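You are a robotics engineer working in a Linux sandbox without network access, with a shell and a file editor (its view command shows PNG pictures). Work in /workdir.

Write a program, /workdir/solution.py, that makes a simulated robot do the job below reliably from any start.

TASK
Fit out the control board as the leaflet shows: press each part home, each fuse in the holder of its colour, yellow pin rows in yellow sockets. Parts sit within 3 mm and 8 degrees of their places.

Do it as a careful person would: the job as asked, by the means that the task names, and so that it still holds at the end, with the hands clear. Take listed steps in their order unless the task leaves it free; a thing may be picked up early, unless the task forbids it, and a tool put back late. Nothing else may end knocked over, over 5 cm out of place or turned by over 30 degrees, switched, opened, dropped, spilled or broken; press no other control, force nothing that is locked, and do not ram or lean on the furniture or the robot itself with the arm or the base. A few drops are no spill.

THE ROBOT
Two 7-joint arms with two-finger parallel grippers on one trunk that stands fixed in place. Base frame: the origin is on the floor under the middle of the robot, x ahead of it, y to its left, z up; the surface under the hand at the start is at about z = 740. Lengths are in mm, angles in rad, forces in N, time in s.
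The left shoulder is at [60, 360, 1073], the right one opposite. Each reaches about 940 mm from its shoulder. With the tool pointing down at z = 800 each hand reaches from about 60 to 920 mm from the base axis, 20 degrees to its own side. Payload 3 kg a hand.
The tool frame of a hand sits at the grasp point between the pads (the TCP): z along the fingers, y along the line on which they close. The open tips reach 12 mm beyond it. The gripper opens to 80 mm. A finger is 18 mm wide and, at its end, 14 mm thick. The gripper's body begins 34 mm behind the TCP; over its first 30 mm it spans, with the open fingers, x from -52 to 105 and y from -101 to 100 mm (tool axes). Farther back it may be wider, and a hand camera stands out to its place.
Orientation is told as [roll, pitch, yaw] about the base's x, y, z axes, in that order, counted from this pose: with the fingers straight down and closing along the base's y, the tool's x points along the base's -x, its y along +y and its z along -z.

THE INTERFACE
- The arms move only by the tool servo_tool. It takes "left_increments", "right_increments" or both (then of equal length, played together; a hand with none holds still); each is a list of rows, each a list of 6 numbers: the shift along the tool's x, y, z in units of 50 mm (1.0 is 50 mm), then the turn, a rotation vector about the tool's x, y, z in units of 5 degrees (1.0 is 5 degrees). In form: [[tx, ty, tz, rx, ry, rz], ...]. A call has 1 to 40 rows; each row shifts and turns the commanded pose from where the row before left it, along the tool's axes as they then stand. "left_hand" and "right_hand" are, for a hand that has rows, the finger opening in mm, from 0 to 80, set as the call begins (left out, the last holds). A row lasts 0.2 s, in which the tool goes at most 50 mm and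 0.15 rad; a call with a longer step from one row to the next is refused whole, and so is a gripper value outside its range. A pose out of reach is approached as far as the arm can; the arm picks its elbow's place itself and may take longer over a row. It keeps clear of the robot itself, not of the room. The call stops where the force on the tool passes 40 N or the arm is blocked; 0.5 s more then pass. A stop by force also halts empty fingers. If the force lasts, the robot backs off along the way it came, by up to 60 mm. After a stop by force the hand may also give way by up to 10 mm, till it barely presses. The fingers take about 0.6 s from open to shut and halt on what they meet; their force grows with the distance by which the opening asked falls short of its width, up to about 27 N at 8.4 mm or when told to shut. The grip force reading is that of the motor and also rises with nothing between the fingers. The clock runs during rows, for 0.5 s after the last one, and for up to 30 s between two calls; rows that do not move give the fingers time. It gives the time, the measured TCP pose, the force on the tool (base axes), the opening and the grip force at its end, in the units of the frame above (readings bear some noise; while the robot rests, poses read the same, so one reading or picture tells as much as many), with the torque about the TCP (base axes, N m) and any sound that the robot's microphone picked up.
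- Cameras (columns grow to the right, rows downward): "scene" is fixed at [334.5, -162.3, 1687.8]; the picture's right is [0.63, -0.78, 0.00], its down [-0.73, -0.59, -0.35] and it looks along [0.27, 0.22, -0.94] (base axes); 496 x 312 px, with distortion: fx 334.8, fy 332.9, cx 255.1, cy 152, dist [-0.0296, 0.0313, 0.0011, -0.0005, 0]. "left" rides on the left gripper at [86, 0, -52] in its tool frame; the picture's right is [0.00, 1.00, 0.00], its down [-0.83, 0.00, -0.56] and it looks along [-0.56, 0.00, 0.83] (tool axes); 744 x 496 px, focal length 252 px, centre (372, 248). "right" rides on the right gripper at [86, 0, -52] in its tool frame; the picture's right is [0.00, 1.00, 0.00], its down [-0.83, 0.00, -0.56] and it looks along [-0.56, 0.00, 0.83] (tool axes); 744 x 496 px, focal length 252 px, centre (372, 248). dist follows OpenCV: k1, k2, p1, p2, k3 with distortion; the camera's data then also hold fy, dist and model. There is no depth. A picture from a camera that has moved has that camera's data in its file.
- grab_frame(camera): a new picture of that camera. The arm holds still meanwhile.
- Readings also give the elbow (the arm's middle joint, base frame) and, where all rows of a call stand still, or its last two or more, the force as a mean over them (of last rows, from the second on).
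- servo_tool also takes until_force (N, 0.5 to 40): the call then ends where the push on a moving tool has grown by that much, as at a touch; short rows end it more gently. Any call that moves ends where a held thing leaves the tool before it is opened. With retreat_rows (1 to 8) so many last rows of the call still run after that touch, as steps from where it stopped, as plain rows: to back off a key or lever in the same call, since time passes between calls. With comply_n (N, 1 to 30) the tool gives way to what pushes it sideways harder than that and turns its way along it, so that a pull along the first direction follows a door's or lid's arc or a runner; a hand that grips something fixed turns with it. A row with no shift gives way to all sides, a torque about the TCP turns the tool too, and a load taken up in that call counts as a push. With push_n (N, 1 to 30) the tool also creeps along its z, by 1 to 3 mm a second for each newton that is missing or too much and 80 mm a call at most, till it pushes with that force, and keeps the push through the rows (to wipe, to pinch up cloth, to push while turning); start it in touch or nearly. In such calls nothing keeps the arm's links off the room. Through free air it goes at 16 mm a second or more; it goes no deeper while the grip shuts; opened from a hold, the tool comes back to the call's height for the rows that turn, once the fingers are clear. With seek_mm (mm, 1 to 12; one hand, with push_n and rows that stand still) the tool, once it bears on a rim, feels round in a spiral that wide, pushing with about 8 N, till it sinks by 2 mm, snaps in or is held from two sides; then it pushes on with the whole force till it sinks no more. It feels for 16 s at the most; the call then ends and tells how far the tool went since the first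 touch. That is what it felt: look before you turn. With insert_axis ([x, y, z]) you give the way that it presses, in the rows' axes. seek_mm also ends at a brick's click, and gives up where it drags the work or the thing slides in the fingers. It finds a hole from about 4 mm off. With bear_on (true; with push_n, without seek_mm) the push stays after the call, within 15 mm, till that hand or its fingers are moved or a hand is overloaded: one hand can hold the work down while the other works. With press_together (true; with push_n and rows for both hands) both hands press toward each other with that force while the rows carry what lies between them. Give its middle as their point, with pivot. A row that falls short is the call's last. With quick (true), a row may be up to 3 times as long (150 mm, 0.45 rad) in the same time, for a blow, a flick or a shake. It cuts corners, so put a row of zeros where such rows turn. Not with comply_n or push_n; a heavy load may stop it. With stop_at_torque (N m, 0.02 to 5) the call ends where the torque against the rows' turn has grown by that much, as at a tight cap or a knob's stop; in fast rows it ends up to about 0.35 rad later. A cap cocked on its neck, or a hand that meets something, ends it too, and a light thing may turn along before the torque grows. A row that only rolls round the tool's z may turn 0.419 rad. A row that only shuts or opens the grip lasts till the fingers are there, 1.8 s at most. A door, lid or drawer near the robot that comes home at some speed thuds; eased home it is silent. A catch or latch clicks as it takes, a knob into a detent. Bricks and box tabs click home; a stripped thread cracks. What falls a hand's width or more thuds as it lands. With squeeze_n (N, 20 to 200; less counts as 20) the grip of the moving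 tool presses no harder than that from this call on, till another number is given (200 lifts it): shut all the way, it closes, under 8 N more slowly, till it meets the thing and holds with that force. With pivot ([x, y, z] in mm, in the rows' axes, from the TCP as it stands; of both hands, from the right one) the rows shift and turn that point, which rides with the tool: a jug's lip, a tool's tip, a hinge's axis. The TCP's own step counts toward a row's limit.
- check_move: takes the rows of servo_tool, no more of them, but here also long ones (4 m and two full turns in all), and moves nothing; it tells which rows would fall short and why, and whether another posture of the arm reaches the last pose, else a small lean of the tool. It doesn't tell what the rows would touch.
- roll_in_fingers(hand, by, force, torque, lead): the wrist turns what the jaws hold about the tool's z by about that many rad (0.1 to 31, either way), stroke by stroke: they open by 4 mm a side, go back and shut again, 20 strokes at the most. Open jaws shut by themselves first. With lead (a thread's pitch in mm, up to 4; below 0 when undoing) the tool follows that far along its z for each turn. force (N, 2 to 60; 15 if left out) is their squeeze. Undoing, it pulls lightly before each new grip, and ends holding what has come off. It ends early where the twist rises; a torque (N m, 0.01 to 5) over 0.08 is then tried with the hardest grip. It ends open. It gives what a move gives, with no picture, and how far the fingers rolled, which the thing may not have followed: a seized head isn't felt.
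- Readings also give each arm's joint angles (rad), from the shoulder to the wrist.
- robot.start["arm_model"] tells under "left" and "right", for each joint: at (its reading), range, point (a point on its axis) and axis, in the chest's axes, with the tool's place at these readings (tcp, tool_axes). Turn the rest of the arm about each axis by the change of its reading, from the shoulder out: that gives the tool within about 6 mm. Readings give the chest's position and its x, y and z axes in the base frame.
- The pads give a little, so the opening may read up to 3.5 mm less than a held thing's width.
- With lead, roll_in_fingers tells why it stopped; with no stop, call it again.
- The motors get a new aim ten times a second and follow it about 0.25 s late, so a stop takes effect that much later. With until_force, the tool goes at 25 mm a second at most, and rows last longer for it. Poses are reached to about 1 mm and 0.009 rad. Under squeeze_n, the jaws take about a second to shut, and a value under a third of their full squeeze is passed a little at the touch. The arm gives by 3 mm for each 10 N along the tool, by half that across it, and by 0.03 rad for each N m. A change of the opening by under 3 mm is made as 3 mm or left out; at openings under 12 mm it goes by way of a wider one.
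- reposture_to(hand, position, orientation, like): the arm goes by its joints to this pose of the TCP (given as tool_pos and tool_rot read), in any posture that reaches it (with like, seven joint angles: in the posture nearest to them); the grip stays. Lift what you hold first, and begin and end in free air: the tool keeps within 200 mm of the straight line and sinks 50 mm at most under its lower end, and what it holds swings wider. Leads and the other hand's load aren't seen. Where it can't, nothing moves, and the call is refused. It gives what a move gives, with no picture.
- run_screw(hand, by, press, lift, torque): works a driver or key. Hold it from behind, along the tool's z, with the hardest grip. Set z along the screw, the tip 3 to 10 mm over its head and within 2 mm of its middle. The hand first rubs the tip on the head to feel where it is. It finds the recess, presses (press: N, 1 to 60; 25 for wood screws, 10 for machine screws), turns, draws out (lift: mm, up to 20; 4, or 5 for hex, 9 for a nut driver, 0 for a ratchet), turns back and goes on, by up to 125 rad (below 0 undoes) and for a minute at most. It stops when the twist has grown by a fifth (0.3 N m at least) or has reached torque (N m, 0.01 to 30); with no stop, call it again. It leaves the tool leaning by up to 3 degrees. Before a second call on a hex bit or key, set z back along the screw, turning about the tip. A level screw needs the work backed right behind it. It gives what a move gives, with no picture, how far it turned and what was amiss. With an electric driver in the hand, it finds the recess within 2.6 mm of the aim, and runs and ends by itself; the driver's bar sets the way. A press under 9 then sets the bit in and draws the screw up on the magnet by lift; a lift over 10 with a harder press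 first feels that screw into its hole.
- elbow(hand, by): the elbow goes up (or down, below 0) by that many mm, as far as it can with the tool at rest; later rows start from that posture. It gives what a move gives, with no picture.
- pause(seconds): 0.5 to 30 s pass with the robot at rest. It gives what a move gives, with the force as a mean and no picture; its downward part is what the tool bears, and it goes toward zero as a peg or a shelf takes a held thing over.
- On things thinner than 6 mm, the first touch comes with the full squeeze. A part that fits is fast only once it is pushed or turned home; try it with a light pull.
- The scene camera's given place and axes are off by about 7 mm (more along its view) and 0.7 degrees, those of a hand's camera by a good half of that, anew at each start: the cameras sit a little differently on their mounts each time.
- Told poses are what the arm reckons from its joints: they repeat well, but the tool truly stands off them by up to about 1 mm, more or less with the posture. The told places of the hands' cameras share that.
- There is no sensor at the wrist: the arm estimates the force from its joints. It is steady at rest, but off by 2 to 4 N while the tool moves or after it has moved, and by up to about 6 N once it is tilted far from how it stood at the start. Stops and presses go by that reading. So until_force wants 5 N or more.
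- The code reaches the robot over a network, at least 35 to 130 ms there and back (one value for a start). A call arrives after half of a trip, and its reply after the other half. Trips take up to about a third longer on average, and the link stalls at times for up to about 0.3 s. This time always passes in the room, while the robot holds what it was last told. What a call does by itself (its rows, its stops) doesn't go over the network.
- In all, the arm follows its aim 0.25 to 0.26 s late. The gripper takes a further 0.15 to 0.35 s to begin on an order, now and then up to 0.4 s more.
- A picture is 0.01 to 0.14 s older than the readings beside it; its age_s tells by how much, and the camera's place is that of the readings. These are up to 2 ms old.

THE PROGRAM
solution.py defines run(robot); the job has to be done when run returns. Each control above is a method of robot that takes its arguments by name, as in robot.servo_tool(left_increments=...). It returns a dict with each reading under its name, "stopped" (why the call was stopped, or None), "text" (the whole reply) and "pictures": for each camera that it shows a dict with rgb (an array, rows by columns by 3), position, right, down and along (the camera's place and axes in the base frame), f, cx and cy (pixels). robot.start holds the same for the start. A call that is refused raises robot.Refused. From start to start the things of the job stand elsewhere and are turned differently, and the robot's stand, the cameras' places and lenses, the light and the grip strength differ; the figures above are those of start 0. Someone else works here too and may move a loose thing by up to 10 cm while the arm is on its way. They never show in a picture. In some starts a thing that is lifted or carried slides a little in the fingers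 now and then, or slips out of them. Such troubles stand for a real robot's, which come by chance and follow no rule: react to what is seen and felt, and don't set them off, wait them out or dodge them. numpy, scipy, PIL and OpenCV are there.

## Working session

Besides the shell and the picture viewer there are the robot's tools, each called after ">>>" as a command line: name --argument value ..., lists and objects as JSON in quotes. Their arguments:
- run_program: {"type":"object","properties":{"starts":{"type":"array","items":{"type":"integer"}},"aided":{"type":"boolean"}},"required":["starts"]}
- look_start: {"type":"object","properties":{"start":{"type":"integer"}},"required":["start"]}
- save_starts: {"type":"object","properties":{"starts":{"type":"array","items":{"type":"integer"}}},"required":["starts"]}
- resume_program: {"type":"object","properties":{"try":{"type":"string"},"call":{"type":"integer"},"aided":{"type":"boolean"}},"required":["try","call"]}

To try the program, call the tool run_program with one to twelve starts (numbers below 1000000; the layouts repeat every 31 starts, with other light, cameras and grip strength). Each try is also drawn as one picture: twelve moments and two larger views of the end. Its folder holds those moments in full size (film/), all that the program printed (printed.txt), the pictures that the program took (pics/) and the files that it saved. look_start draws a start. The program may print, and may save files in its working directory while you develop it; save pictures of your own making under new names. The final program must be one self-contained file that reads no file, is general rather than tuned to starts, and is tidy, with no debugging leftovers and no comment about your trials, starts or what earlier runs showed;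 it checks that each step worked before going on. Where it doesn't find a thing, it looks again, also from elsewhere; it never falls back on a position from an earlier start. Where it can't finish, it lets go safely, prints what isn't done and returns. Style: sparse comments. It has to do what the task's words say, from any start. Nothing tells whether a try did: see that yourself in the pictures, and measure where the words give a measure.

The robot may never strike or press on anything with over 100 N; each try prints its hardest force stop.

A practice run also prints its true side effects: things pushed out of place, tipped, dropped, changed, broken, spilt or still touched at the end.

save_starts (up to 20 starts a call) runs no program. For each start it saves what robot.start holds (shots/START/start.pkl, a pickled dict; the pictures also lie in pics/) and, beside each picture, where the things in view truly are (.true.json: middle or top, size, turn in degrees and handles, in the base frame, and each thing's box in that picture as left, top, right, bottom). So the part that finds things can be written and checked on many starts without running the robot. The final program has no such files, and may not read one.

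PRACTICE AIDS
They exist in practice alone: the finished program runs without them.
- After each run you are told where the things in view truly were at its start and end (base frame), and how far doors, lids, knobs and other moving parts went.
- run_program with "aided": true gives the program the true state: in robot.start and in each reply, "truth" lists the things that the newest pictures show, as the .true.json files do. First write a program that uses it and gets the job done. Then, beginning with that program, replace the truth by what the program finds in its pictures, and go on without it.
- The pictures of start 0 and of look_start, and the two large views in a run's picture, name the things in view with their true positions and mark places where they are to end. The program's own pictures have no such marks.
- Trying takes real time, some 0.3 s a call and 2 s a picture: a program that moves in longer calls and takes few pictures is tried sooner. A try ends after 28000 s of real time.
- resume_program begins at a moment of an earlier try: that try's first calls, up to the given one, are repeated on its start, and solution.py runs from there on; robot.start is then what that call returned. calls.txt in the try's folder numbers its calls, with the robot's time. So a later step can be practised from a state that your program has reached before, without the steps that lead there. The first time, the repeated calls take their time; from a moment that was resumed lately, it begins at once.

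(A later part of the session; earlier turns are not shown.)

```bash
cd /workdir && cat src/40_arms.py src/45_hands.py src/50_cell.py src/55_calibrate.py
```

```text
# ---------------------------------------------------------------- arms

JOINT_STIFFNESS = np.array([3, 3, 3, 3, 2, 2, 2]) * 1e6


class Chain:
    """The joints of one arm; every method works on many postures at once."""

    def __init__(self, model, chest):
        self.rest = np.array(model["at"])
        self.low, self.high = np.array(model["range"]).T
        self.points = apply(chest, model["point"])
        self.axes = np.array(model["axis"]) @ chest[:3, :3].T
        self.axes /= norm(self.axes, axis=1)[:, None]
        self.tool = chest @ frame(Rotation.from_matrix(np.transpose(model["tool_axes"])).as_matrix(), model["tcp"])
        self.cross = np.cross(np.eye(3), self.axes[:, None])

    def forward(self, q):
        """Tool poses, and a point on each joint's axis with that axis."""
        angle = (np.atleast_2d(q) - self.rest)[..., None, None]
        moves = np.zeros(angle.shape[:2] + (4, 4))
        moves[..., :3, :3] = np.eye(3) + np.sin(angle) * self.cross + (1 - np.cos(angle)) * (self.cross @ self.cross)
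        moves[..., :3, 3] = self.points - (moves[..., :3, :3] @ self.points[..., None])[..., 0]
        moves[..., 3, 3] = 1
        for k in range(1, 7):
            moves[:, k] = moves[:, k - 1] @ moves[:, k]
        rot = moves[..., :3, :3]
        points = (rot @ self.points[..., None])[..., 0] + moves[..., :3, 3]
        return moves[:, 6] @ self.tool, points, (rot @ self.axes[..., None])[..., 0]

    def solve(self, targets, seeds, rounds=30):
        """Postures near the seeds that reach the targets, and whether each does."""
        q, middle, half = np.array(seeds, float), (self.high + self.low) / 2, (self.high - self.low) / 2
        for k in range(rounds + 1):
            tool, points, axes = self.forward(q)
            spin = Rotation.from_matrix(targets[..., :3, :3] @ tool[:, :3, :3].transpose(0, 2, 1)).as_rotvec()
            miss = np.c_[spin, (targets[..., :3, 3] - tool[:, :3, 3]) / 250]
            if k == rounds:
                return q, norm(miss, axis=1) < 0.003
            slopes = np.concatenate([axes, np.cross(axes, tool[:, None, :3, 3] - points) / 250], 2)
            ease = (0.1 * (seeds - q) - 0.25 * ((q - middle) / half) ** 7) * (k < rounds - 6)
            miss -= np.einsum("nji,nj->ni", slopes, ease)
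            square = slopes.transpose(0, 2, 1) @ slopes + 0.002 * np.eye(6)
            step = ease + (slopes @ np.linalg.solve(square, miss[..., None]))[..., 0]
            step /= np.maximum(abs(step).max(1, keepdims=True) / 0.5, 1)
            q = np.clip(q + step, self.low + 0.08, self.high - 0.08)

    def give(self, q, force):
        """How far the aim has to lead the tool for the tool to exert a force."""
        (tool,), (points,), (axes,) = self.forward(q)
        slopes = np.cross(axes, tool[:3, 3] - points)
        return slopes.T @ (slopes @ force / JOINT_STIFFNESS)

    def links(self, q):
        """Balls that cover the arm from the shoulder to the wrist."""
        _, points, axes = self.forward(q)
        shoulder, elbow, wrist = points[:, 0], points[:, 3], points[:, 5]
        balls = [(shoulder + (elbow - shoulder) * s, 85) for s in (0, 0.5, 1)]
        balls += [(elbow + (wrist - elbow) * s, 78) for s in (0.25, 0.5, 0.75)]
        balls += [(wrist + axes[:, 5] * s, 62) for s in (-55, 0, 55)]
        poses = np.tile(np.eye(4), (len(points), len(balls), 1, 1))
        poses[..., :3, 3] = np.stack([middle for middle, _ in balls], 1)
        return Boxes(poses, [(0, 0, 0, radius) for _, radius in balls])

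    def strain(self, q):
        """How awkward postures are: near a joint's end, stretched out, or with the elbow low or turned in."""
        room = np.minimum(q - self.low, self.high - q)
        _, points, _ = self.forward(q)
        inward = (points[:, 0, 1] - points[:, 3, 1]) * np.sign(points[:, 0, 1])
        low = points[:, 0, 2] + 100 - points[:, 3, 2]
        return ((np.maximum(1 - room / 0.45, 0) ** 2).sum(1) * 4 + np.maximum(0.95 - q[:, 3], 0) * 8
                + np.maximum(inward - 120, 0) / 50 + np.maximum(low, 0) / 70)


TOUCH = 6.0


def camera_pose(picture):
    axes = np.transpose([picture["right"], picture["down"], picture["along"]])
    return frame(Rotation.from_matrix(axes).as_matrix(), picture["position"])


class Hand:
    """One arm with its gripper and its camera."""

    def __init__(self, robot, name, readings):
        self.robot, self.name, self.readings = robot, name, readings
        chest = frame(np.transpose(readings["chest axes"]), readings["chest position"])
        self.chain = Chain(readings["arm_model"][name], chest)
        self.side = side = 1 if name == "left" else -1
        arms = (-0.4, 0.8, 1, 1.8, 0, 1), (-0.4, 0.8, 1, 1.8, -1.5, 1.4), (0.3, 0.3, 0, 2.1, 0, 1), (
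            0.6, 0.8, -1, 1.8, -1.5, 1.4)
        self.seeds = np.array([(*np.multiply(arm, (side, 1) * 3), roll) for arm in arms for roll in (-2.7, -0.8, 1.1)])
        self.base, self.tip = np.eye(4), np.eye(4)
        self.aim, self.held, self.span, self.heard = self.pose, None, 0, ""
        self.told_mount = inv(self.pose) @ camera_pose(robot.start["pictures"][name])
        self.mount, self.blur, self.gain = self.told_mount, 0.8, np.ones(3)

    @property
    def pose(self):
        turned = Rotation.from_euler("xyz", self.readings[self.name + "_tool_rot"]).as_matrix()
        return self.base @ frame(turned, self.readings[self.name + "_tool_pos"]) @ DOWN @ self.tip

    @property
    def joints(self):
        return np.array(self.readings[self.name + "_joint angles"])

    @property
    def width(self):
        return self.readings[self.name + "_gripper_width"]

    @property
    def force(self):
        return np.array(self.readings[self.name + "_contact_force"])

    def call(self, control, **arguments):
        try:
            reply = getattr(self.robot, control)(**arguments)
        except self.robot.Refused as refusal:
            raise NoWay(f"the {self.name} arm refused: {refusal}")
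        self.readings.update(reply)
        self.heard = " ".join(line for line in reply["text"].splitlines() if line.startswith("heard"))
        if self.held and self.width < 1.2:
            part, self.held, self.aim = self.held, None, self.pose
            raise Lost(part.kind, self.pose[:3, 3])
        return reply["stopped"]

    def play(self, rows, opening=None, **options):
        if opening is not None:
            options[self.name + "_hand"] = float(opening)
        return self.call("servo_tool", **{self.name + "_increments": np.array(rows, float).tolist()}, **options)

    def slide(self, target, stride=35, **options):
        """Moves the tool straight to a pose; tells why it stopped short, if it did."""
        lag = log(inv(self.pose) @ self.aim) * 0.65
        start = self.pose @ exp(np.r_[np.clip(lag[:3], -0.008, 0.008), np.clip(lag[3:], -1, 1)])
        way = log(inv(start) @ target)
        n = int(min(max(norm(way[3:]) / stride, norm(way[:3]) / 0.12) + 1, 40))
        rows = [np.r_[way[3:] @ exp(way * k / n)[:3, :3] / 50, np.degrees(way[:3]) / 5] / n for k in range(n)]
        stopped = self.play(rows, **options)
        done = (inv(start) @ self.pose)[:3, 3] @ way[3:] / max(way[3:] @ way[3:], 1e-6)
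        self.aim = start @ exp(way * done) if stopped else target
        return stopped

    def touch(self, target, early):
        """Moves gently to a pose or a touch; tells by how many mm it fell short. A stop earlier than that is tried again."""
        way = unit((target - self.pose)[:3, 3])
        for force in (TOUCH, TOUCH + 3):
            self.slide(target, until_force=force)
            short = (target - self.pose)[:3, 3] @ way
            if short < early:
                break
        return short

    def push(self, force, travel, **options):
        """Presses straight down, leaning in so that the arm's give does not drag the work; tells if a snap was heard."""
        way = unit(self.chain.give(self.joints, (0, 0, -force)) - (0, 0, travel))
        self.play([np.zeros(6)] * 3, push_n=force, insert_axis=(way @ self.pose[:3, :3]).tolist(), **options)
        self.aim = self.pose
        return "snap" in self.heard or "click" in self.heard

    def move(self, target, **options):
        stopped = self.slide(target, **options)
        if stopped:
            raise Trouble(f"the {self.name} hand was stopped: {stopped}")

    def release(self, play):
        self.held = None
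        self.grip(min(self.span + 2 * play, 80))

    def swing(self, target, posture):
        """Moves the tool to a pose by the joints."""
        told = inv(self.base) @ target @ inv(self.tip)
        roll, pitch, yaw = Rotation.from_matrix((told @ DOWN @ turn(y=1e-3))[:3, :3]).as_euler("xyz")
        stopped = self.call("reposture_to", hand=self.name, position=told[:3, 3].tolist(),
                            orientation=[roll, pitch, yaw], like=posture.tolist())
        self.aim = self.pose
        return stopped

    def grip(self, opening, **options):
        return self.play([np.zeros(6)], opening, **options)

    def body(self, tool, opening=None):
        boxes = PALM + finger_boxes(self.width if opening is None else opening)
        return (boxes + self.held.kind.boxes.at(self.held.pose) if self.held else boxes).at(tool)

    def look(self, picture=None):
        picture = picture or self.robot.grab_frame(camera=self.name)["pictures"][self.name]
        tool = self.base @ camera_pose(picture) @ inv(self.told_mount) @ self.tip
        image = (picture["rgb"] * self.gain).astype(np.float32)
        view = View(image, tool @ self.mount, picture["f"], (picture["cx"], picture["cy"]), self.blur)
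        view.tool, view.width = tool, self.width
        view.things = [(shape, tool @ lead) for shape, lead in fingers(self.width)]
        return view

    def facing(self, point, distance, yaw, lean):
        """The tool pose from which the camera looks at a point; lean 0 is straight down."""
        camera = turn(z=yaw) @ turn(y=-lean) @ frame(np.array([[0, 1, 0], [1, 0, 0], [0, 0, -1]]))
        return shift(*point) @ camera @ shift(z=-distance) @ inv(self.mount)


# ---------------------------------------------------------------- getting about

TABLE = 740.0
SWING_ROOM = 14.0
LUMP = Boxes.spanning((-16, 16, -16, 16, -6, 20))


class Cell:
    """The two hands and all that they have to keep clear of."""

    def __init__(self, robot):
        readings = dict(robot.start)
        self.hands = left, right = [Hand(robot, name, readings) for name in HANDS]
        left.other, right.other = right, left
        self.fixed = Boxes.spanning((200, 1400, -900, 900, 600, TABLE + 170), (790, 1400, -900, 900, 600, TABLE + 290))
        self.loose, self.unknown = [], []

    def scenery(self, without=None):
        return Boxes.joined([self.fixed] + [part.kind.boxes.at(part.pose) for part in self.loose if part is not without]
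                            + [LUMP.at(shift(*at)) for at in self.unknown])

    def surroundings(self, hand, without=None):
        other = hand.other
        return self.scenery(without) + other.body(other.pose) + other.chain.links(other.joints)[0]

    @staticmethod
    def room(hand, q, obstacles):
        return (hand.body(hand.chain.forward(q)[0]) + hand.chain.links(q)).gap(obstacles)

    @staticmethod
    def postures(hand, targets, obstacles, near=None):
        """The best posture for each target, and its cost; that is infinite where there is none."""
        near = hand.joints if near is None else near
        seeds = np.r_[[near], hand.seeds]
        q, found = hand.chain.solve(np.repeat(targets, len(seeds), 0), np.tile(seeds, (len(targets), 1)))
        cost = np.where(found, hand.chain.strain(q) + 0.25 * abs(q - near).max(1) + 0.1 * norm(q - near, axis=1), np.inf)
        if found.any():
            room = hand.chain.links(q[found]).gap(obstacles)
            cost[found] += np.where(room > 8, (30 - room) / 10, np.inf)
        best = cost.reshape(len(targets), -1).argmin(1) + np.arange(len(targets)) * len(seeds)
        return q[best], cost[best]

    def passable(self, hand, a, b, obstacles):
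        share = np.linspace(0, 1, int(abs(b - a) @ (45, 45, 35, 35, 16, 16, 8)) + 3)[:, None]
        q = a + (b - a) * share
        path, room = hand.chain.forward(q)[0][:, :3, 3], self.room(hand, q, obstacles)
        stray = norm(path - path[0] - (path[-1] - path[0]) * share, axis=1).max()
        sag = min(path[0, 2], path[-1, 2]) - path[:, 2].min()
        tight = np.minimum(room[0] + 0.1 * norm(path - path[0], axis=1), room[-1] + 0.1 * norm(path - path[-1], axis=1))
        return stray < (90 if hand.held else 160) and sag < 40 and (room > np.minimum(tight - 1.5, SWING_ROOM)).all()

    def waypoints(self, hand, goal, obstacles):
        line = hand.joints + (goal - hand.joints) * np.array([0, 0.33, 0.67, 1])[:, None]
        tools = hand.chain.forward(line)[0]
        ends = tools[[0, -1], :3, 3]
        targets = [tools @ shift(z=-70)] + [shift(x, y * hand.side, z) @ tools for x, y, z in (
            (0, 0, 50), (-30, 0, 120), (-110, 0, 70), (0, 120, 40), (-100, 160, 140))]
        targets += [[placed(tool, ends[0] + (ends[1] - ends[0]) * k / 3 + (-20, 0, 60)) for k, tool in enumerate(tools)],
                    [placed(tool, (470, 230 * hand.side, TABLE + 240)) for tool in tools]]
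        q, found = hand.chain.solve(np.concatenate(targets), np.tile(line, (len(targets), 1)))
        q = np.r_[q[found], line[1:3]]
        return q[self.room(hand, q, obstacles) > SWING_ROOM]

    def travel(self, hand, target, posture=None):
        """Takes a hand through free air to a pose."""
        obstacles = self.surroundings(hand)
        if posture is None:
            (posture,), (cost,) = self.postures(hand, target[None], obstacles)
            if cost == np.inf:
                raise NoWay(f"the {hand.name} hand cannot reach {target[:3, 3].round()}")
        nodes = np.r_[[posture, hand.joints], self.waypoints(hand, posture, obstacles)]
        times, sound, here = 0.8 + 1.3 * abs(nodes[:, None] - nodes).max(2), set(), 1
        while here:
            before = shortest_path(times, indices=0, return_predecessors=True)[1]
            if before[here] < 0:
                raise NoWay(f"the {hand.name} hand finds no way to {target[:3, 3].round()}")
            a, b = here, before[here]
            while a and ((a, b) in sound or self.passable(hand, nodes[a], nodes[b], obstacles)):
                sound.add((a, b))
                a, b = b, before[b]
            if not a:
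                a, b = here, before[here]
                try:
                    stopped = hand.swing(hand.chain.forward(nodes[b])[0][0] if b else target, nodes[b])
                except NoWay:
                    stopped = None
                else:
                    here = b
                if stopped:
                    raise Trouble(f"the {hand.name} hand was stopped: {stopped}")
            times[a, b] = times[b, a] = 0

    def choose(self, hand, targets, costs=0.0, room=SWING_ROOM):
        """Goes to the best of some poses that is free; tells which, or None."""
        targets, obstacles = np.array(targets), self.surroundings(hand)
        costs = np.where(hand.body(targets).gap(obstacles) > room, costs, np.inf)
        free = np.argsort(costs, kind="stable")[:min(np.isfinite(costs).sum(), 60)]
        if len(free):
            q, effort = self.postures(hand, targets[free], obstacles)
            total = effort + costs[free]
            for k in np.argsort(total)[:min(np.isfinite(total).sum(), 3)]:
                try:
                    self.travel(hand, targets[free[k]], q[k])
                    return free[k]
                except NoWay:
                    pass

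    def park(self, hand):
        spot = np.array([420, 340 * hand.side, TABLE + 230])
        if norm(hand.pose[:3, 3] - spot) > 30:
            poses = [shift(*spot) @ turn(z=yaw) @ DOWN for yaw in range(-120, 121, 30)]
            if self.choose(hand, poses, abs(np.arange(-4, 5)) * 0.1) is None:
                raise Trouble(f"the {hand.name} hand cannot get out of the way")

    def clear_away(self, hand, at):
        """Parks a hand if it might be in the way of work at a spot."""
        if (hand.pose[1, 3] - at[1]) * hand.side < 330 or hand.pose[2, 3] < TABLE + 100:
            self.park(hand)


# ---------------------------------------------------------------- the board and the cameras

def board_patches(view, board, marks, step=1):
    patches = []
    for shape, lead in marks:
        pose = board @ lead
        if view.sees(apply(pose, shape.centre)):
            near = [(s, board @ p) for s, p in marks if p is not lead and norm(p[:3, 3] - lead[:3, 3]) < 42]
            patches.append(Patch(view, shape, apply(pose, shape.verts), 6 * step, step, 4 if step == 1 else 2,
                                 near + view.things, strict=0.05 if step == 1 else 0.5, lead=lead))
    return [patch for patch in patches if not patch.empty]


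def finger_patches(view, tool, width, step=1, things=()):
    corners = list(product((0, 19), (-11, 12), (-9, 9)))
    pair = fingers(width)
    return [Patch(view, shape, apply(tool @ lead, corners), 5 * step, step, 4 if step == 1 else 2,
                  [(shape, tool @ pair[1 - k][1]), *things][width > 20:], strict=0.05 if step == 1 else 0.5, lead=lead)
            for k, (shape, lead) in enumerate(pair)]


def whitener(information, degrees, mm):
    """Weights for the error of a pose measured in pictures, which is never below the given floor."""
    spread = 9 * inv(information + stiffness(30, 100)) + inv(stiffness(degrees, mm))
    return np.linalg.cholesky(inv(spread)).T


def chroma(image):
    red, green, blue = np.moveaxis(image / (image.sum(-1, keepdims=True) + 40), -1, 0)
    return np.dstack([red - green, (red + green) / 2 - blue]).astype(np.float32)


def find_board(views, around, reach, cell):
    """Matches a coloured plan of the board, at any turn, with views laid flat; gives a pose and its score."""
    plan = np.full((126, 176, 3), 40, np.float32)
    plan[8:118, 8:168] = (35, 115, 60)
    for _, prisms, at in SEATS:
        for outline, low, high, paint in prisms:
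            if high > low:
                cv2.fillConvexPoly(plan, np.round(np.add(outline, at[:2]) + (87.5, 62.5)).astype(np.int32), PAINT[paint])
    plan = blurred(chroma(cv2.resize(plan, (176 // cell, 126 // cell), interpolation=cv2.INTER_AREA)), 1)
    steps, best = np.arange(-reach - 90, reach + 90, cell), (-1, None)
    maps = [chroma(blurred(view.image, 1)) for view in views]
    for yaw in range(0, 360, 4):
        plane = shift(*around[:2], TABLE - TABLE_TOP + 3) @ turn(z=yaw)
        score = 0
        for view, colours in zip(views, maps):
            flat = np.nan_to_num(view.sample(lattice(plane, steps, steps), colours))
            flat[::2, ::2] += 0.02
            score = score + cv2.dilate(cv2.matchTemplate(flat, plan, cv2.TM_CCOEFF_NORMED), np.ones((len(views),) * 2))
        _, top, _, (u, v) = cv2.minMaxLoc(score / len(views))
        if top > best[0]:
            best = top, plane @ shift(steps[u] + 88 - cell / 2, steps[v] + 63 - cell / 2, -3)
    return best[::-1]


def fit_board(view, board, marks=MARKS, steps=(3, 2, 1), doubt=(2, 6)):
    """The board's pose as one view shows it, what is known of it, and how well the marks show (0 to 1)."""
    prior = board, stiffness(*doubt)
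    for step in steps:
        patches = board_patches(view, board, marks, step)
        if len(patches) < 4:
            return board, np.zeros((6, 6)), 0.0
        board, _, information = fit(patches, board, prior)
    return board, information, float(np.median([patch.gain(board) for patch in patches]))


def sight_fingers(hand, views, starts):
    """Where the fingers stand in the tool's frame, by views that show them at some openings."""
    def patches(tool, step):
        return [patch for view in views for patch in finger_patches(view, tool, view.width, step)]

    for view in views:
        view.pose, view.blur = hand.mount, hand.blur
    prior = np.eye(4), stiffness(0.001, 6)
    tried = [fit(patches(start, 3), start, prior, rounds=5)[0] for start in starts]
    tool = max(tried, key=lambda tool: sum(patch.gain(tool) for patch in patches(tool, 2)))
    for step in (2, 1):
        tool = fit(patches(tool, step), tool, prior)[0]
    return placed(np.eye(4), tool[:3, 3])


def hand_eye(hand, sightings, board):
    """The camera's mount and the level board that agree with sightings: tool pose, board in the camera, weights."""
    def misfit(x):
        mount, pose = exp(x[:6]) @ hand.mount, board @ exp(x[6:])
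        errors = [weights @ log(inv(tool @ mount @ seen) @ pose) for tool, seen, weights in sightings]
        return np.r_[np.ravel(errors), x[:3] / 0.008, x[3:6] / 1.5, pose[2, :2] / 0.0007]

    x = least_squares(misfit, np.zeros(12), loss="soft_l1").x
    return exp(x[:6]) @ hand.mount, board @ exp(x[6:])


def misfit_at(view, board, blur):
    view.blur = blur
    return sum(patch.compare(board, False)[0] for patch in board_patches(view, board, MARKS))
```

```bash
cd /workdir && cat src/60_bench.py src/62_grasps.py
```

```text
# ---------------------------------------------------------------- getting to know the bench

FLOORS = Boxes.spanning((-900, 900, -420, 700, -200, TABLE_TOP), (-270, 270, -110, 110, -200, KIT_TOP),
                        (-88, 88, -63, 63, -200, 0))
FIXTURES = Boxes.joined(
    [FLOORS, Boxes.spanning(*((x * 78, x * 97, y * 49, y * 73, KIT_TOP, 1.5) for x in (-1, 1) for y in (-1, 1)))]
    + [Boxes.around(shape).at(lead) for shape, lead in NESTS + MARKS[:len(SEATS)]])
UNCHARTED = Boxes.spanning(*((side * 410, side * 700, -200, 200, TABLE_TOP, TABLE_TOP + 110) for side in (-1, 1)))


def leaflet_boxes(foot, half=215):
    """The room of a leaflet that leans back from a foot line along x."""
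    return Boxes.spanning((-half, half, 0, 120, -20, 330)).at(foot @ turn(x=-LEAFLET_LEAN))


LEAFLET_LEAN = 35


def white_balance(view, board):
    """The gains that make the table in front of the kit board grey."""
    table = view.sample(lattice(board @ shift(z=TABLE_TOP), np.arange(-330, 330, 5), np.arange(-260, -140, 5))) + 1
    tint = np.nanmedian((table / table.mean(2, keepdims=True)).reshape(-1, 3), 0)
    return 1 / np.clip(np.nan_to_num(tint, nan=1), 0.8, 1.25)


class Bench(Cell):
    """Finds the board, sets the cameras right and learns what stands around."""

    def __init__(self, robot):
        super().__init__(robot)
        self.robot, self.board, self.seated = robot, None, {}
        self.foot, self.clutter = None, None

    def set_board(self, board, doubt=0.0):
        self.board = board
        leaflet = leaflet_boxes(board @ shift(0, 130, TABLE_TOP), 330) if self.foot is None else leaflet_boxes(self.foot)
        clutter = [UNCHARTED.at(board)] + (self.clutter or [])
        seated = [part.kind.boxes.at(self.seat(k)) for k, part in self.seated.items()]
        self.fixed = Boxes.joined([FIXTURES.at(board).grown(doubt), leaflet] + clutter + seated)

    def seat(self, k):
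        return self.board @ MARKS[k][1]

    def things(self, without=None):
        known = [(shape, self.board @ lead) for shape, lead in NESTS + MARKS + [(TRAY, np.eye(4))]]
        known += [(part.kind.shape, self.seat(k)) for k, part in self.seated.items()]
        return known + [(part.kind.shape, part.pose) for part in self.loose if part is not without]

    def glance(self, hand, point, distance, yaw, lean):
        """Looks at a point from about there; None if the hand cannot get near such a pose."""
        changes = np.array(list(product((0, 15, 35, 70), (0, -25, 25, -55, 55), (0, -10, 12, 26, 40))))
        poses = [hand.facing(point, distance + d, yaw + y, lean + tip) for d, y, tip in changes]
        if self.choose(hand, poses, abs(changes) @ (0.04, 0.04, 0.06)) is not None:
            return hand.look()

    def locate_board(self, views):
        for attempt, hand in enumerate(self.hands * 3):
            board, score = find_board(views, (640, 0), 280, 3)
            if score > 0.35:
                return self.set_board(board, 15)
            self.park(hand.other)
            view = self.glance(hand, (620, hand.side * 60 * attempt, TABLE), 380, 0, 25)
            views = [view] if view else views
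        raise Trouble("the board is not to be seen")

    def calibrate(self, hand):
        """Sets a hand's camera by its fingers and by the board; gives the board's pose as this arm finds it."""
        hand.grip(46)
        views = [self.glance(hand, apply(self.board, (-150 * hand.side, -250, TABLE_TOP)), 210, 0, 5) or hand.look()]
        hand.grip(14)
        views.append(hand.look())
        hand.gain = white_balance(views[0], self.board)
        starts = [shift(a / 2, b, a * 0.87) for a, b in product((-5, 0, 5), (-4, 0, 4))]
        hand.mount = inv(sight_fingers(hand, views, starts)) @ hand.mount
        hand.grip(0)
        sightings, board, side = [], self.board, hand.side
        for distance, yaw, lean in ((190, 0, 10), (150, -55 * side, 28), (140, 0, 34), (145, 0, 5), (150, 60, 26),
                                    (150, 110, 22), (170, 30, 18), (170, -30, 18), (210, 0, 25)):
            view = self.glance(hand, board[:3, 3], distance, yaw, lean) if len(sightings) < 6 else None
            if view is None:
                continue
            seen, information, gain = fit_board(view, board) if sightings else (board, None, 0)
            if gain < 0.08:
                seen, information, gain = fit_board(view, find_board([view], board[:3, 3], 50, 2)[0])
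            if gain > 0.08:
                if len(sightings) == 1:
                    hand.blur = min((0.35, 0.5, 0.7, 0.9, 1.2, 1.5), key=lambda blur: misfit_at(view, seen, blur))
                sightings.append((view.tool, inv(view.pose) @ seen, whitener(information, 0.1, 0.3)))
                board = seen if len(sightings) == 1 else board
                self.set_board(board, 3)
        if len(sightings) < 3:
            raise Trouble(f"the {hand.name} camera does not make out the board")
        hand.mount, board = hand_eye(hand, sightings, board)
        hand.tip = sight_fingers(hand, views, [np.eye(4), shift(y=-1.5), shift(y=1.5)])
        hand.mount = inv(hand.tip) @ hand.mount
        return board

    def prepare(self):
        self.locate_board([hand.look(self.robot.start["pictures"][hand.name]) for hand in self.hands])
        boards = []
        for hand in self.hands:
            self.park(hand.other)
            boards.append(self.calibrate(hand))
        self.set_board(level(between(*boards, 0.5)))
        for hand, board in zip(self.hands, boards):
            hand.base = shift(*(self.board - board)[:3, 3])
            hand.aim = hand.pose

    def sweep(self, hand):
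        """Views of the half of the bench on this hand's side."""
        self.park(hand.other)
        hand.grip(0)
        spots = (40, -90, -20, 8), (160, -90, 20, 8), (280, -80, -10, 8), (280, 100, 25, 22), (170, 110, -25, 22), (
            50, 120, 20, 22)
        views = [self.glance(hand, apply(self.board, (-x * hand.side, y, KIT_TOP)), 185, -yaw * hand.side, lean)
                 for x, y, yaw, lean in spots]
        return [view for view in views if view]


# ---------------------------------------------------------------- ways to hold a part

class Grasps:
    """Tool poses in a part's frame, each with the width held, the fingers' play on opening, and a cost."""

    def __init__(self, pose, width, cost, play=2.0):
        self.pose, self.width = pose, width
        self.cost, self.play = cost + 0 * width, play + 0 * width

    @staticmethod
    def of(hand):
        """The grasp in which a hand has its part."""
        return Grasps(inv(hand.held.pose)[None], np.array([hand.span]), 0)

    def __getitem__(self, index):
        return Grasps(self.pose[index], self.width[index], self.cost[index], self.play[index])

    def __len__(self):
        return len(self.width)

    def __add__(self, other):
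        return Grasps(*(np.concatenate([getattr(self, key), getattr(other, key)]) for key in ("pose", "width", "cost", "play")))

    def dearer(self, cost):
        """The same grasps at an added cost, without those that it rules out."""
        return Grasps(self.pose, self.width, self.cost + cost, self.play)[np.isfinite(self.cost + cost)]

    def moved(self, before, after=np.eye(4)):
        return Grasps(before @ self.pose @ after, self.width, self.cost, self.play)

    def fingers(self, play=None):
        return finger_boxes(self.width, self.width + 2 * (self.play if play is None else play), swept=True).at(self.pose)

    def bearings(self):
        """Numbers the different orientations; gives the cheapest grasp of each and every grasp's number."""
        order = np.argsort(self.cost)
        keys = np.round(self.pose[order, :3, :3].reshape(-1, 9) * 50 + 0.123).astype(int)
        _, first, number = np.unique(keys, axis=0, return_index=True, return_inverse=True)
        return order[first], number.ravel()[np.argsort(order)]


def face_grasps(shape, axis, cell=0.6):
    """The grasps that close on a part's body along its x (0) or y (1), from all round that axis."""
    u, z = (grid.ravel() for grid in np.meshgrid(np.arange(-21 + cell / 2, 21, cell), np.arange(-12 + cell / 2, 24, cell)))
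    low, high = shape.low[:, :, None], shape.high[:, :, None]
    inside = (low[:, 1 - axis] < u) & (u < high[:, 1 - axis]) & (low[:, 2] < z) & (z < high[:, 2])
    far, near = np.where(inside, high[:, axis], -99).max(0), np.where(inside, low[:, axis], 99).min(0)
    points = np.c_[u * axis, u * (1 - axis), z][far > near]
    far, near = far[far > near], near[far > near]
    side, depth = (grid.reshape(-1, 1) for grid in np.meshgrid(np.arange(-14, 15, 2), np.arange(-22, 9, 1.0)))
    found = None
    for angle in range(0, 360, 15):
        tool = shift(*shape.centre) @ turn(z=90 * (1 - axis)) @ turn(y=angle)
        across, _, along = apply(inv(tool), points).T
        across, along = abs(across - side), along - depth
        lane = (across < PAD_HALF + 1) & (along < PAD_TIP + 1)
        outer, inner = np.where(lane, far, -99).max(1, keepdims=True), np.where(lane, near, 99).min(1, keepdims=True)
        touch = (across < PAD_HALF - 0.5) & (along > PAD_ROOT) & (along < PAD_TIP - 0.5)
        touch = (touch & (far > outer - 0.7) & (near < inner + 0.7) & (points[:, 2] > 0)).astype(float)
        count = touch.sum(1) + 1e-6
        middle = touch @ points / count[:, None]
        spread = np.sqrt(np.maximum(touch @ (points ** 2).sum(1) / count - (middle ** 2).sum(1), 1e-6))
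        lopsided = abs(middle[:, 1 - axis])
        cost = 6 / spread + 25 / (count * cell ** 2) + 0.12 * lopsided + 0.002 * (side ** 2)[:, 0]
        poses = np.tile(tool, (len(side), 1, 1))
        poses[:, :3, 3] += side * tool[:3, 0] + depth * tool[:3, 2] + (outer + inner) / 2 * np.eye(3)[axis]
        some = Grasps(poses, (outer - inner)[:, 0], cost)[cost < 8]
        found = found + some if found else some
    return found


def rough_grasps(kind, pose):
    """Grasps from above at any turn, in the base frame; they serve to carry a part, not to place it."""
    boxes = kind.boxes.at(pose)
    cube = np.array(list(product(np.linspace(-1, 1, 9), repeat=3)))
    points = np.concatenate([apply(middle, cube * size[:3]) for middle, size in zip(boxes.poses, boxes.sizes)])
    side, depth = (grid.reshape(-1, 1) for grid in np.meshgrid(np.arange(-9, 10, 3), np.arange(-18, 3, 1.0)))
    found = kind.grasps[:0]
    for yaw, lean in product(range(0, 180, 15), (0, -15, 15, -30, 30)):
        tool = shift(*apply(pose, kind.weight)) @ turn(z=yaw) @ DOWN @ turn(y=lean)
        x, y, z = apply(inv(tool), points).T
        inside = np.minimum(PAD_HALF - abs(x - side), PAD_TIP - z + depth)
        ends, spots = [], []
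        for sign in (1, -1):
            ends.append(np.where(inside > -1, sign * y, -99).max(1, keepdims=True))
            touch = (inside > 1.2) & (z - depth > PAD_ROOT) & (sign * y > ends[-1] - 1.5)
            spots.append(touch @ np.c_[x, z] / np.where(touch.any(1), touch.sum(1), np.nan)[:, None])
        width = (ends[0] + ends[1])[:, 0]
        cost = 2 + 10 * norm(spots[0] - spots[1], axis=1) / width + 0.12 * norm(spots[0] + spots[1], axis=1)
        cost += 0.1 * abs(side[:, 0]) + 0.15 * np.maximum(-6 - depth[:, 0], 0)
        poses = np.tile(tool, (len(side), 1, 1))
        poses[:, :3, 3] += np.c_[side, (ends[0] - ends[1]) / 2, depth] @ tool[:3, :3].T
        found += Grasps(poses, width, cost)[(width > 3) & (cost < 14)]
    return found


def with_room(grasps, obstacles, both_ways=True):
    """Those of some grasps, given in the base frame, that leave the hand room; the fingers get the play that suits."""
    grasps = grasps[grasps.pose[:, 2, 2] < -0.6]
    gap = grasps.fingers(1.5).gap(obstacles, 3)
    grasps = grasps.dearer(np.where(gap > 0.1, 0.8 / np.maximum(gap, 0.6), np.inf))
    plays, raised = np.array([1.5, 2.5, 3.5, 5.0]), grasps.moved(shift(z=3))
    slack = np.array([np.minimum(raised.fingers(play).gap(obstacles, 5) * 1.3 + 0.3, play) for play in plays])
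    grasps.play = plays[slack.argmax(0)]
    grasps = grasps.dearer(3 / np.maximum(slack.max(0), 0.1) + 2.5 * (1 + grasps.pose[:, 2, 2]))
    if both_ways:
        grasps += grasps.moved(np.eye(4), turn(z=180))
    gap = np.minimum(*(PALM.at(grasps.pose @ shift(z=-back)).gap(obstacles, 20) for back in (0, STANDOFF)))
    return grasps.dearer(np.where(gap > 5, 6 / np.maximum(gap, 5), np.inf))


def couples(giving, taking, count=6):
    """The best pairs of grasps by which two hands can hold a part at once, as indices and costs."""
    i, j = np.nonzero(giving.pose[:, :3, 2] @ taking.pose[:, :3, 2].T < 0.06)
    (ones, one), (others, other) = giving.bearings(), taking.bearings()
    sort = one[i] * len(others) + other[j]
    sorts, index = np.unique(sort, return_inverse=True)
    a, b = giving[ones[sorts // len(others)]], taking[others[sorts % len(others)]]
    roomy = (PALM.at(a.pose @ shift(z=-8)).gap(PALM.at(b.pose @ shift(z=-8)), 8) > -2)[index]
    i, j, sort = i[roomy], j[roomy], sort[roomy]
    cost, found = giving.cost[i] + taking.cost[j], {}
    order = np.argsort(cost)[np.unique(np.geomspace(2000, len(cost) + 2000, 20000).astype(int)[1:-1]) - 2000] if len(i) else i
    for batch in np.array_split(order, len(order) // 1000 + 1) if len(order) else ():
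        if len(found) >= count and sorted(pair[0] for pair in found.values())[count - 1] < cost[batch[0]] + 1.5:
            break
        a, b = giving[i[batch]], taking[j[batch]]
        near = a.fingers(2).gap(b.fingers(3), 4)
        batch, a, b, near = batch[near > 0.7], a[near > 0.7], b[near > 0.7], near[near > 0.7]
        far = np.minimum(PALM.at(a.pose).gap(PALM.at(b.pose) + b.fingers(3), 15), PALM.at(b.pose).gap(a.fingers(2), 15))
        for k, total in zip(batch[far > 4], (cost[batch] + 5 / near + 16 / np.maximum(far, 4))[far > 4]):
            found[sort[k]] = min(found.get(sort[k], (np.inf,)), (total, i[k], j[k]))
    return sorted(found.values())[:count]
```

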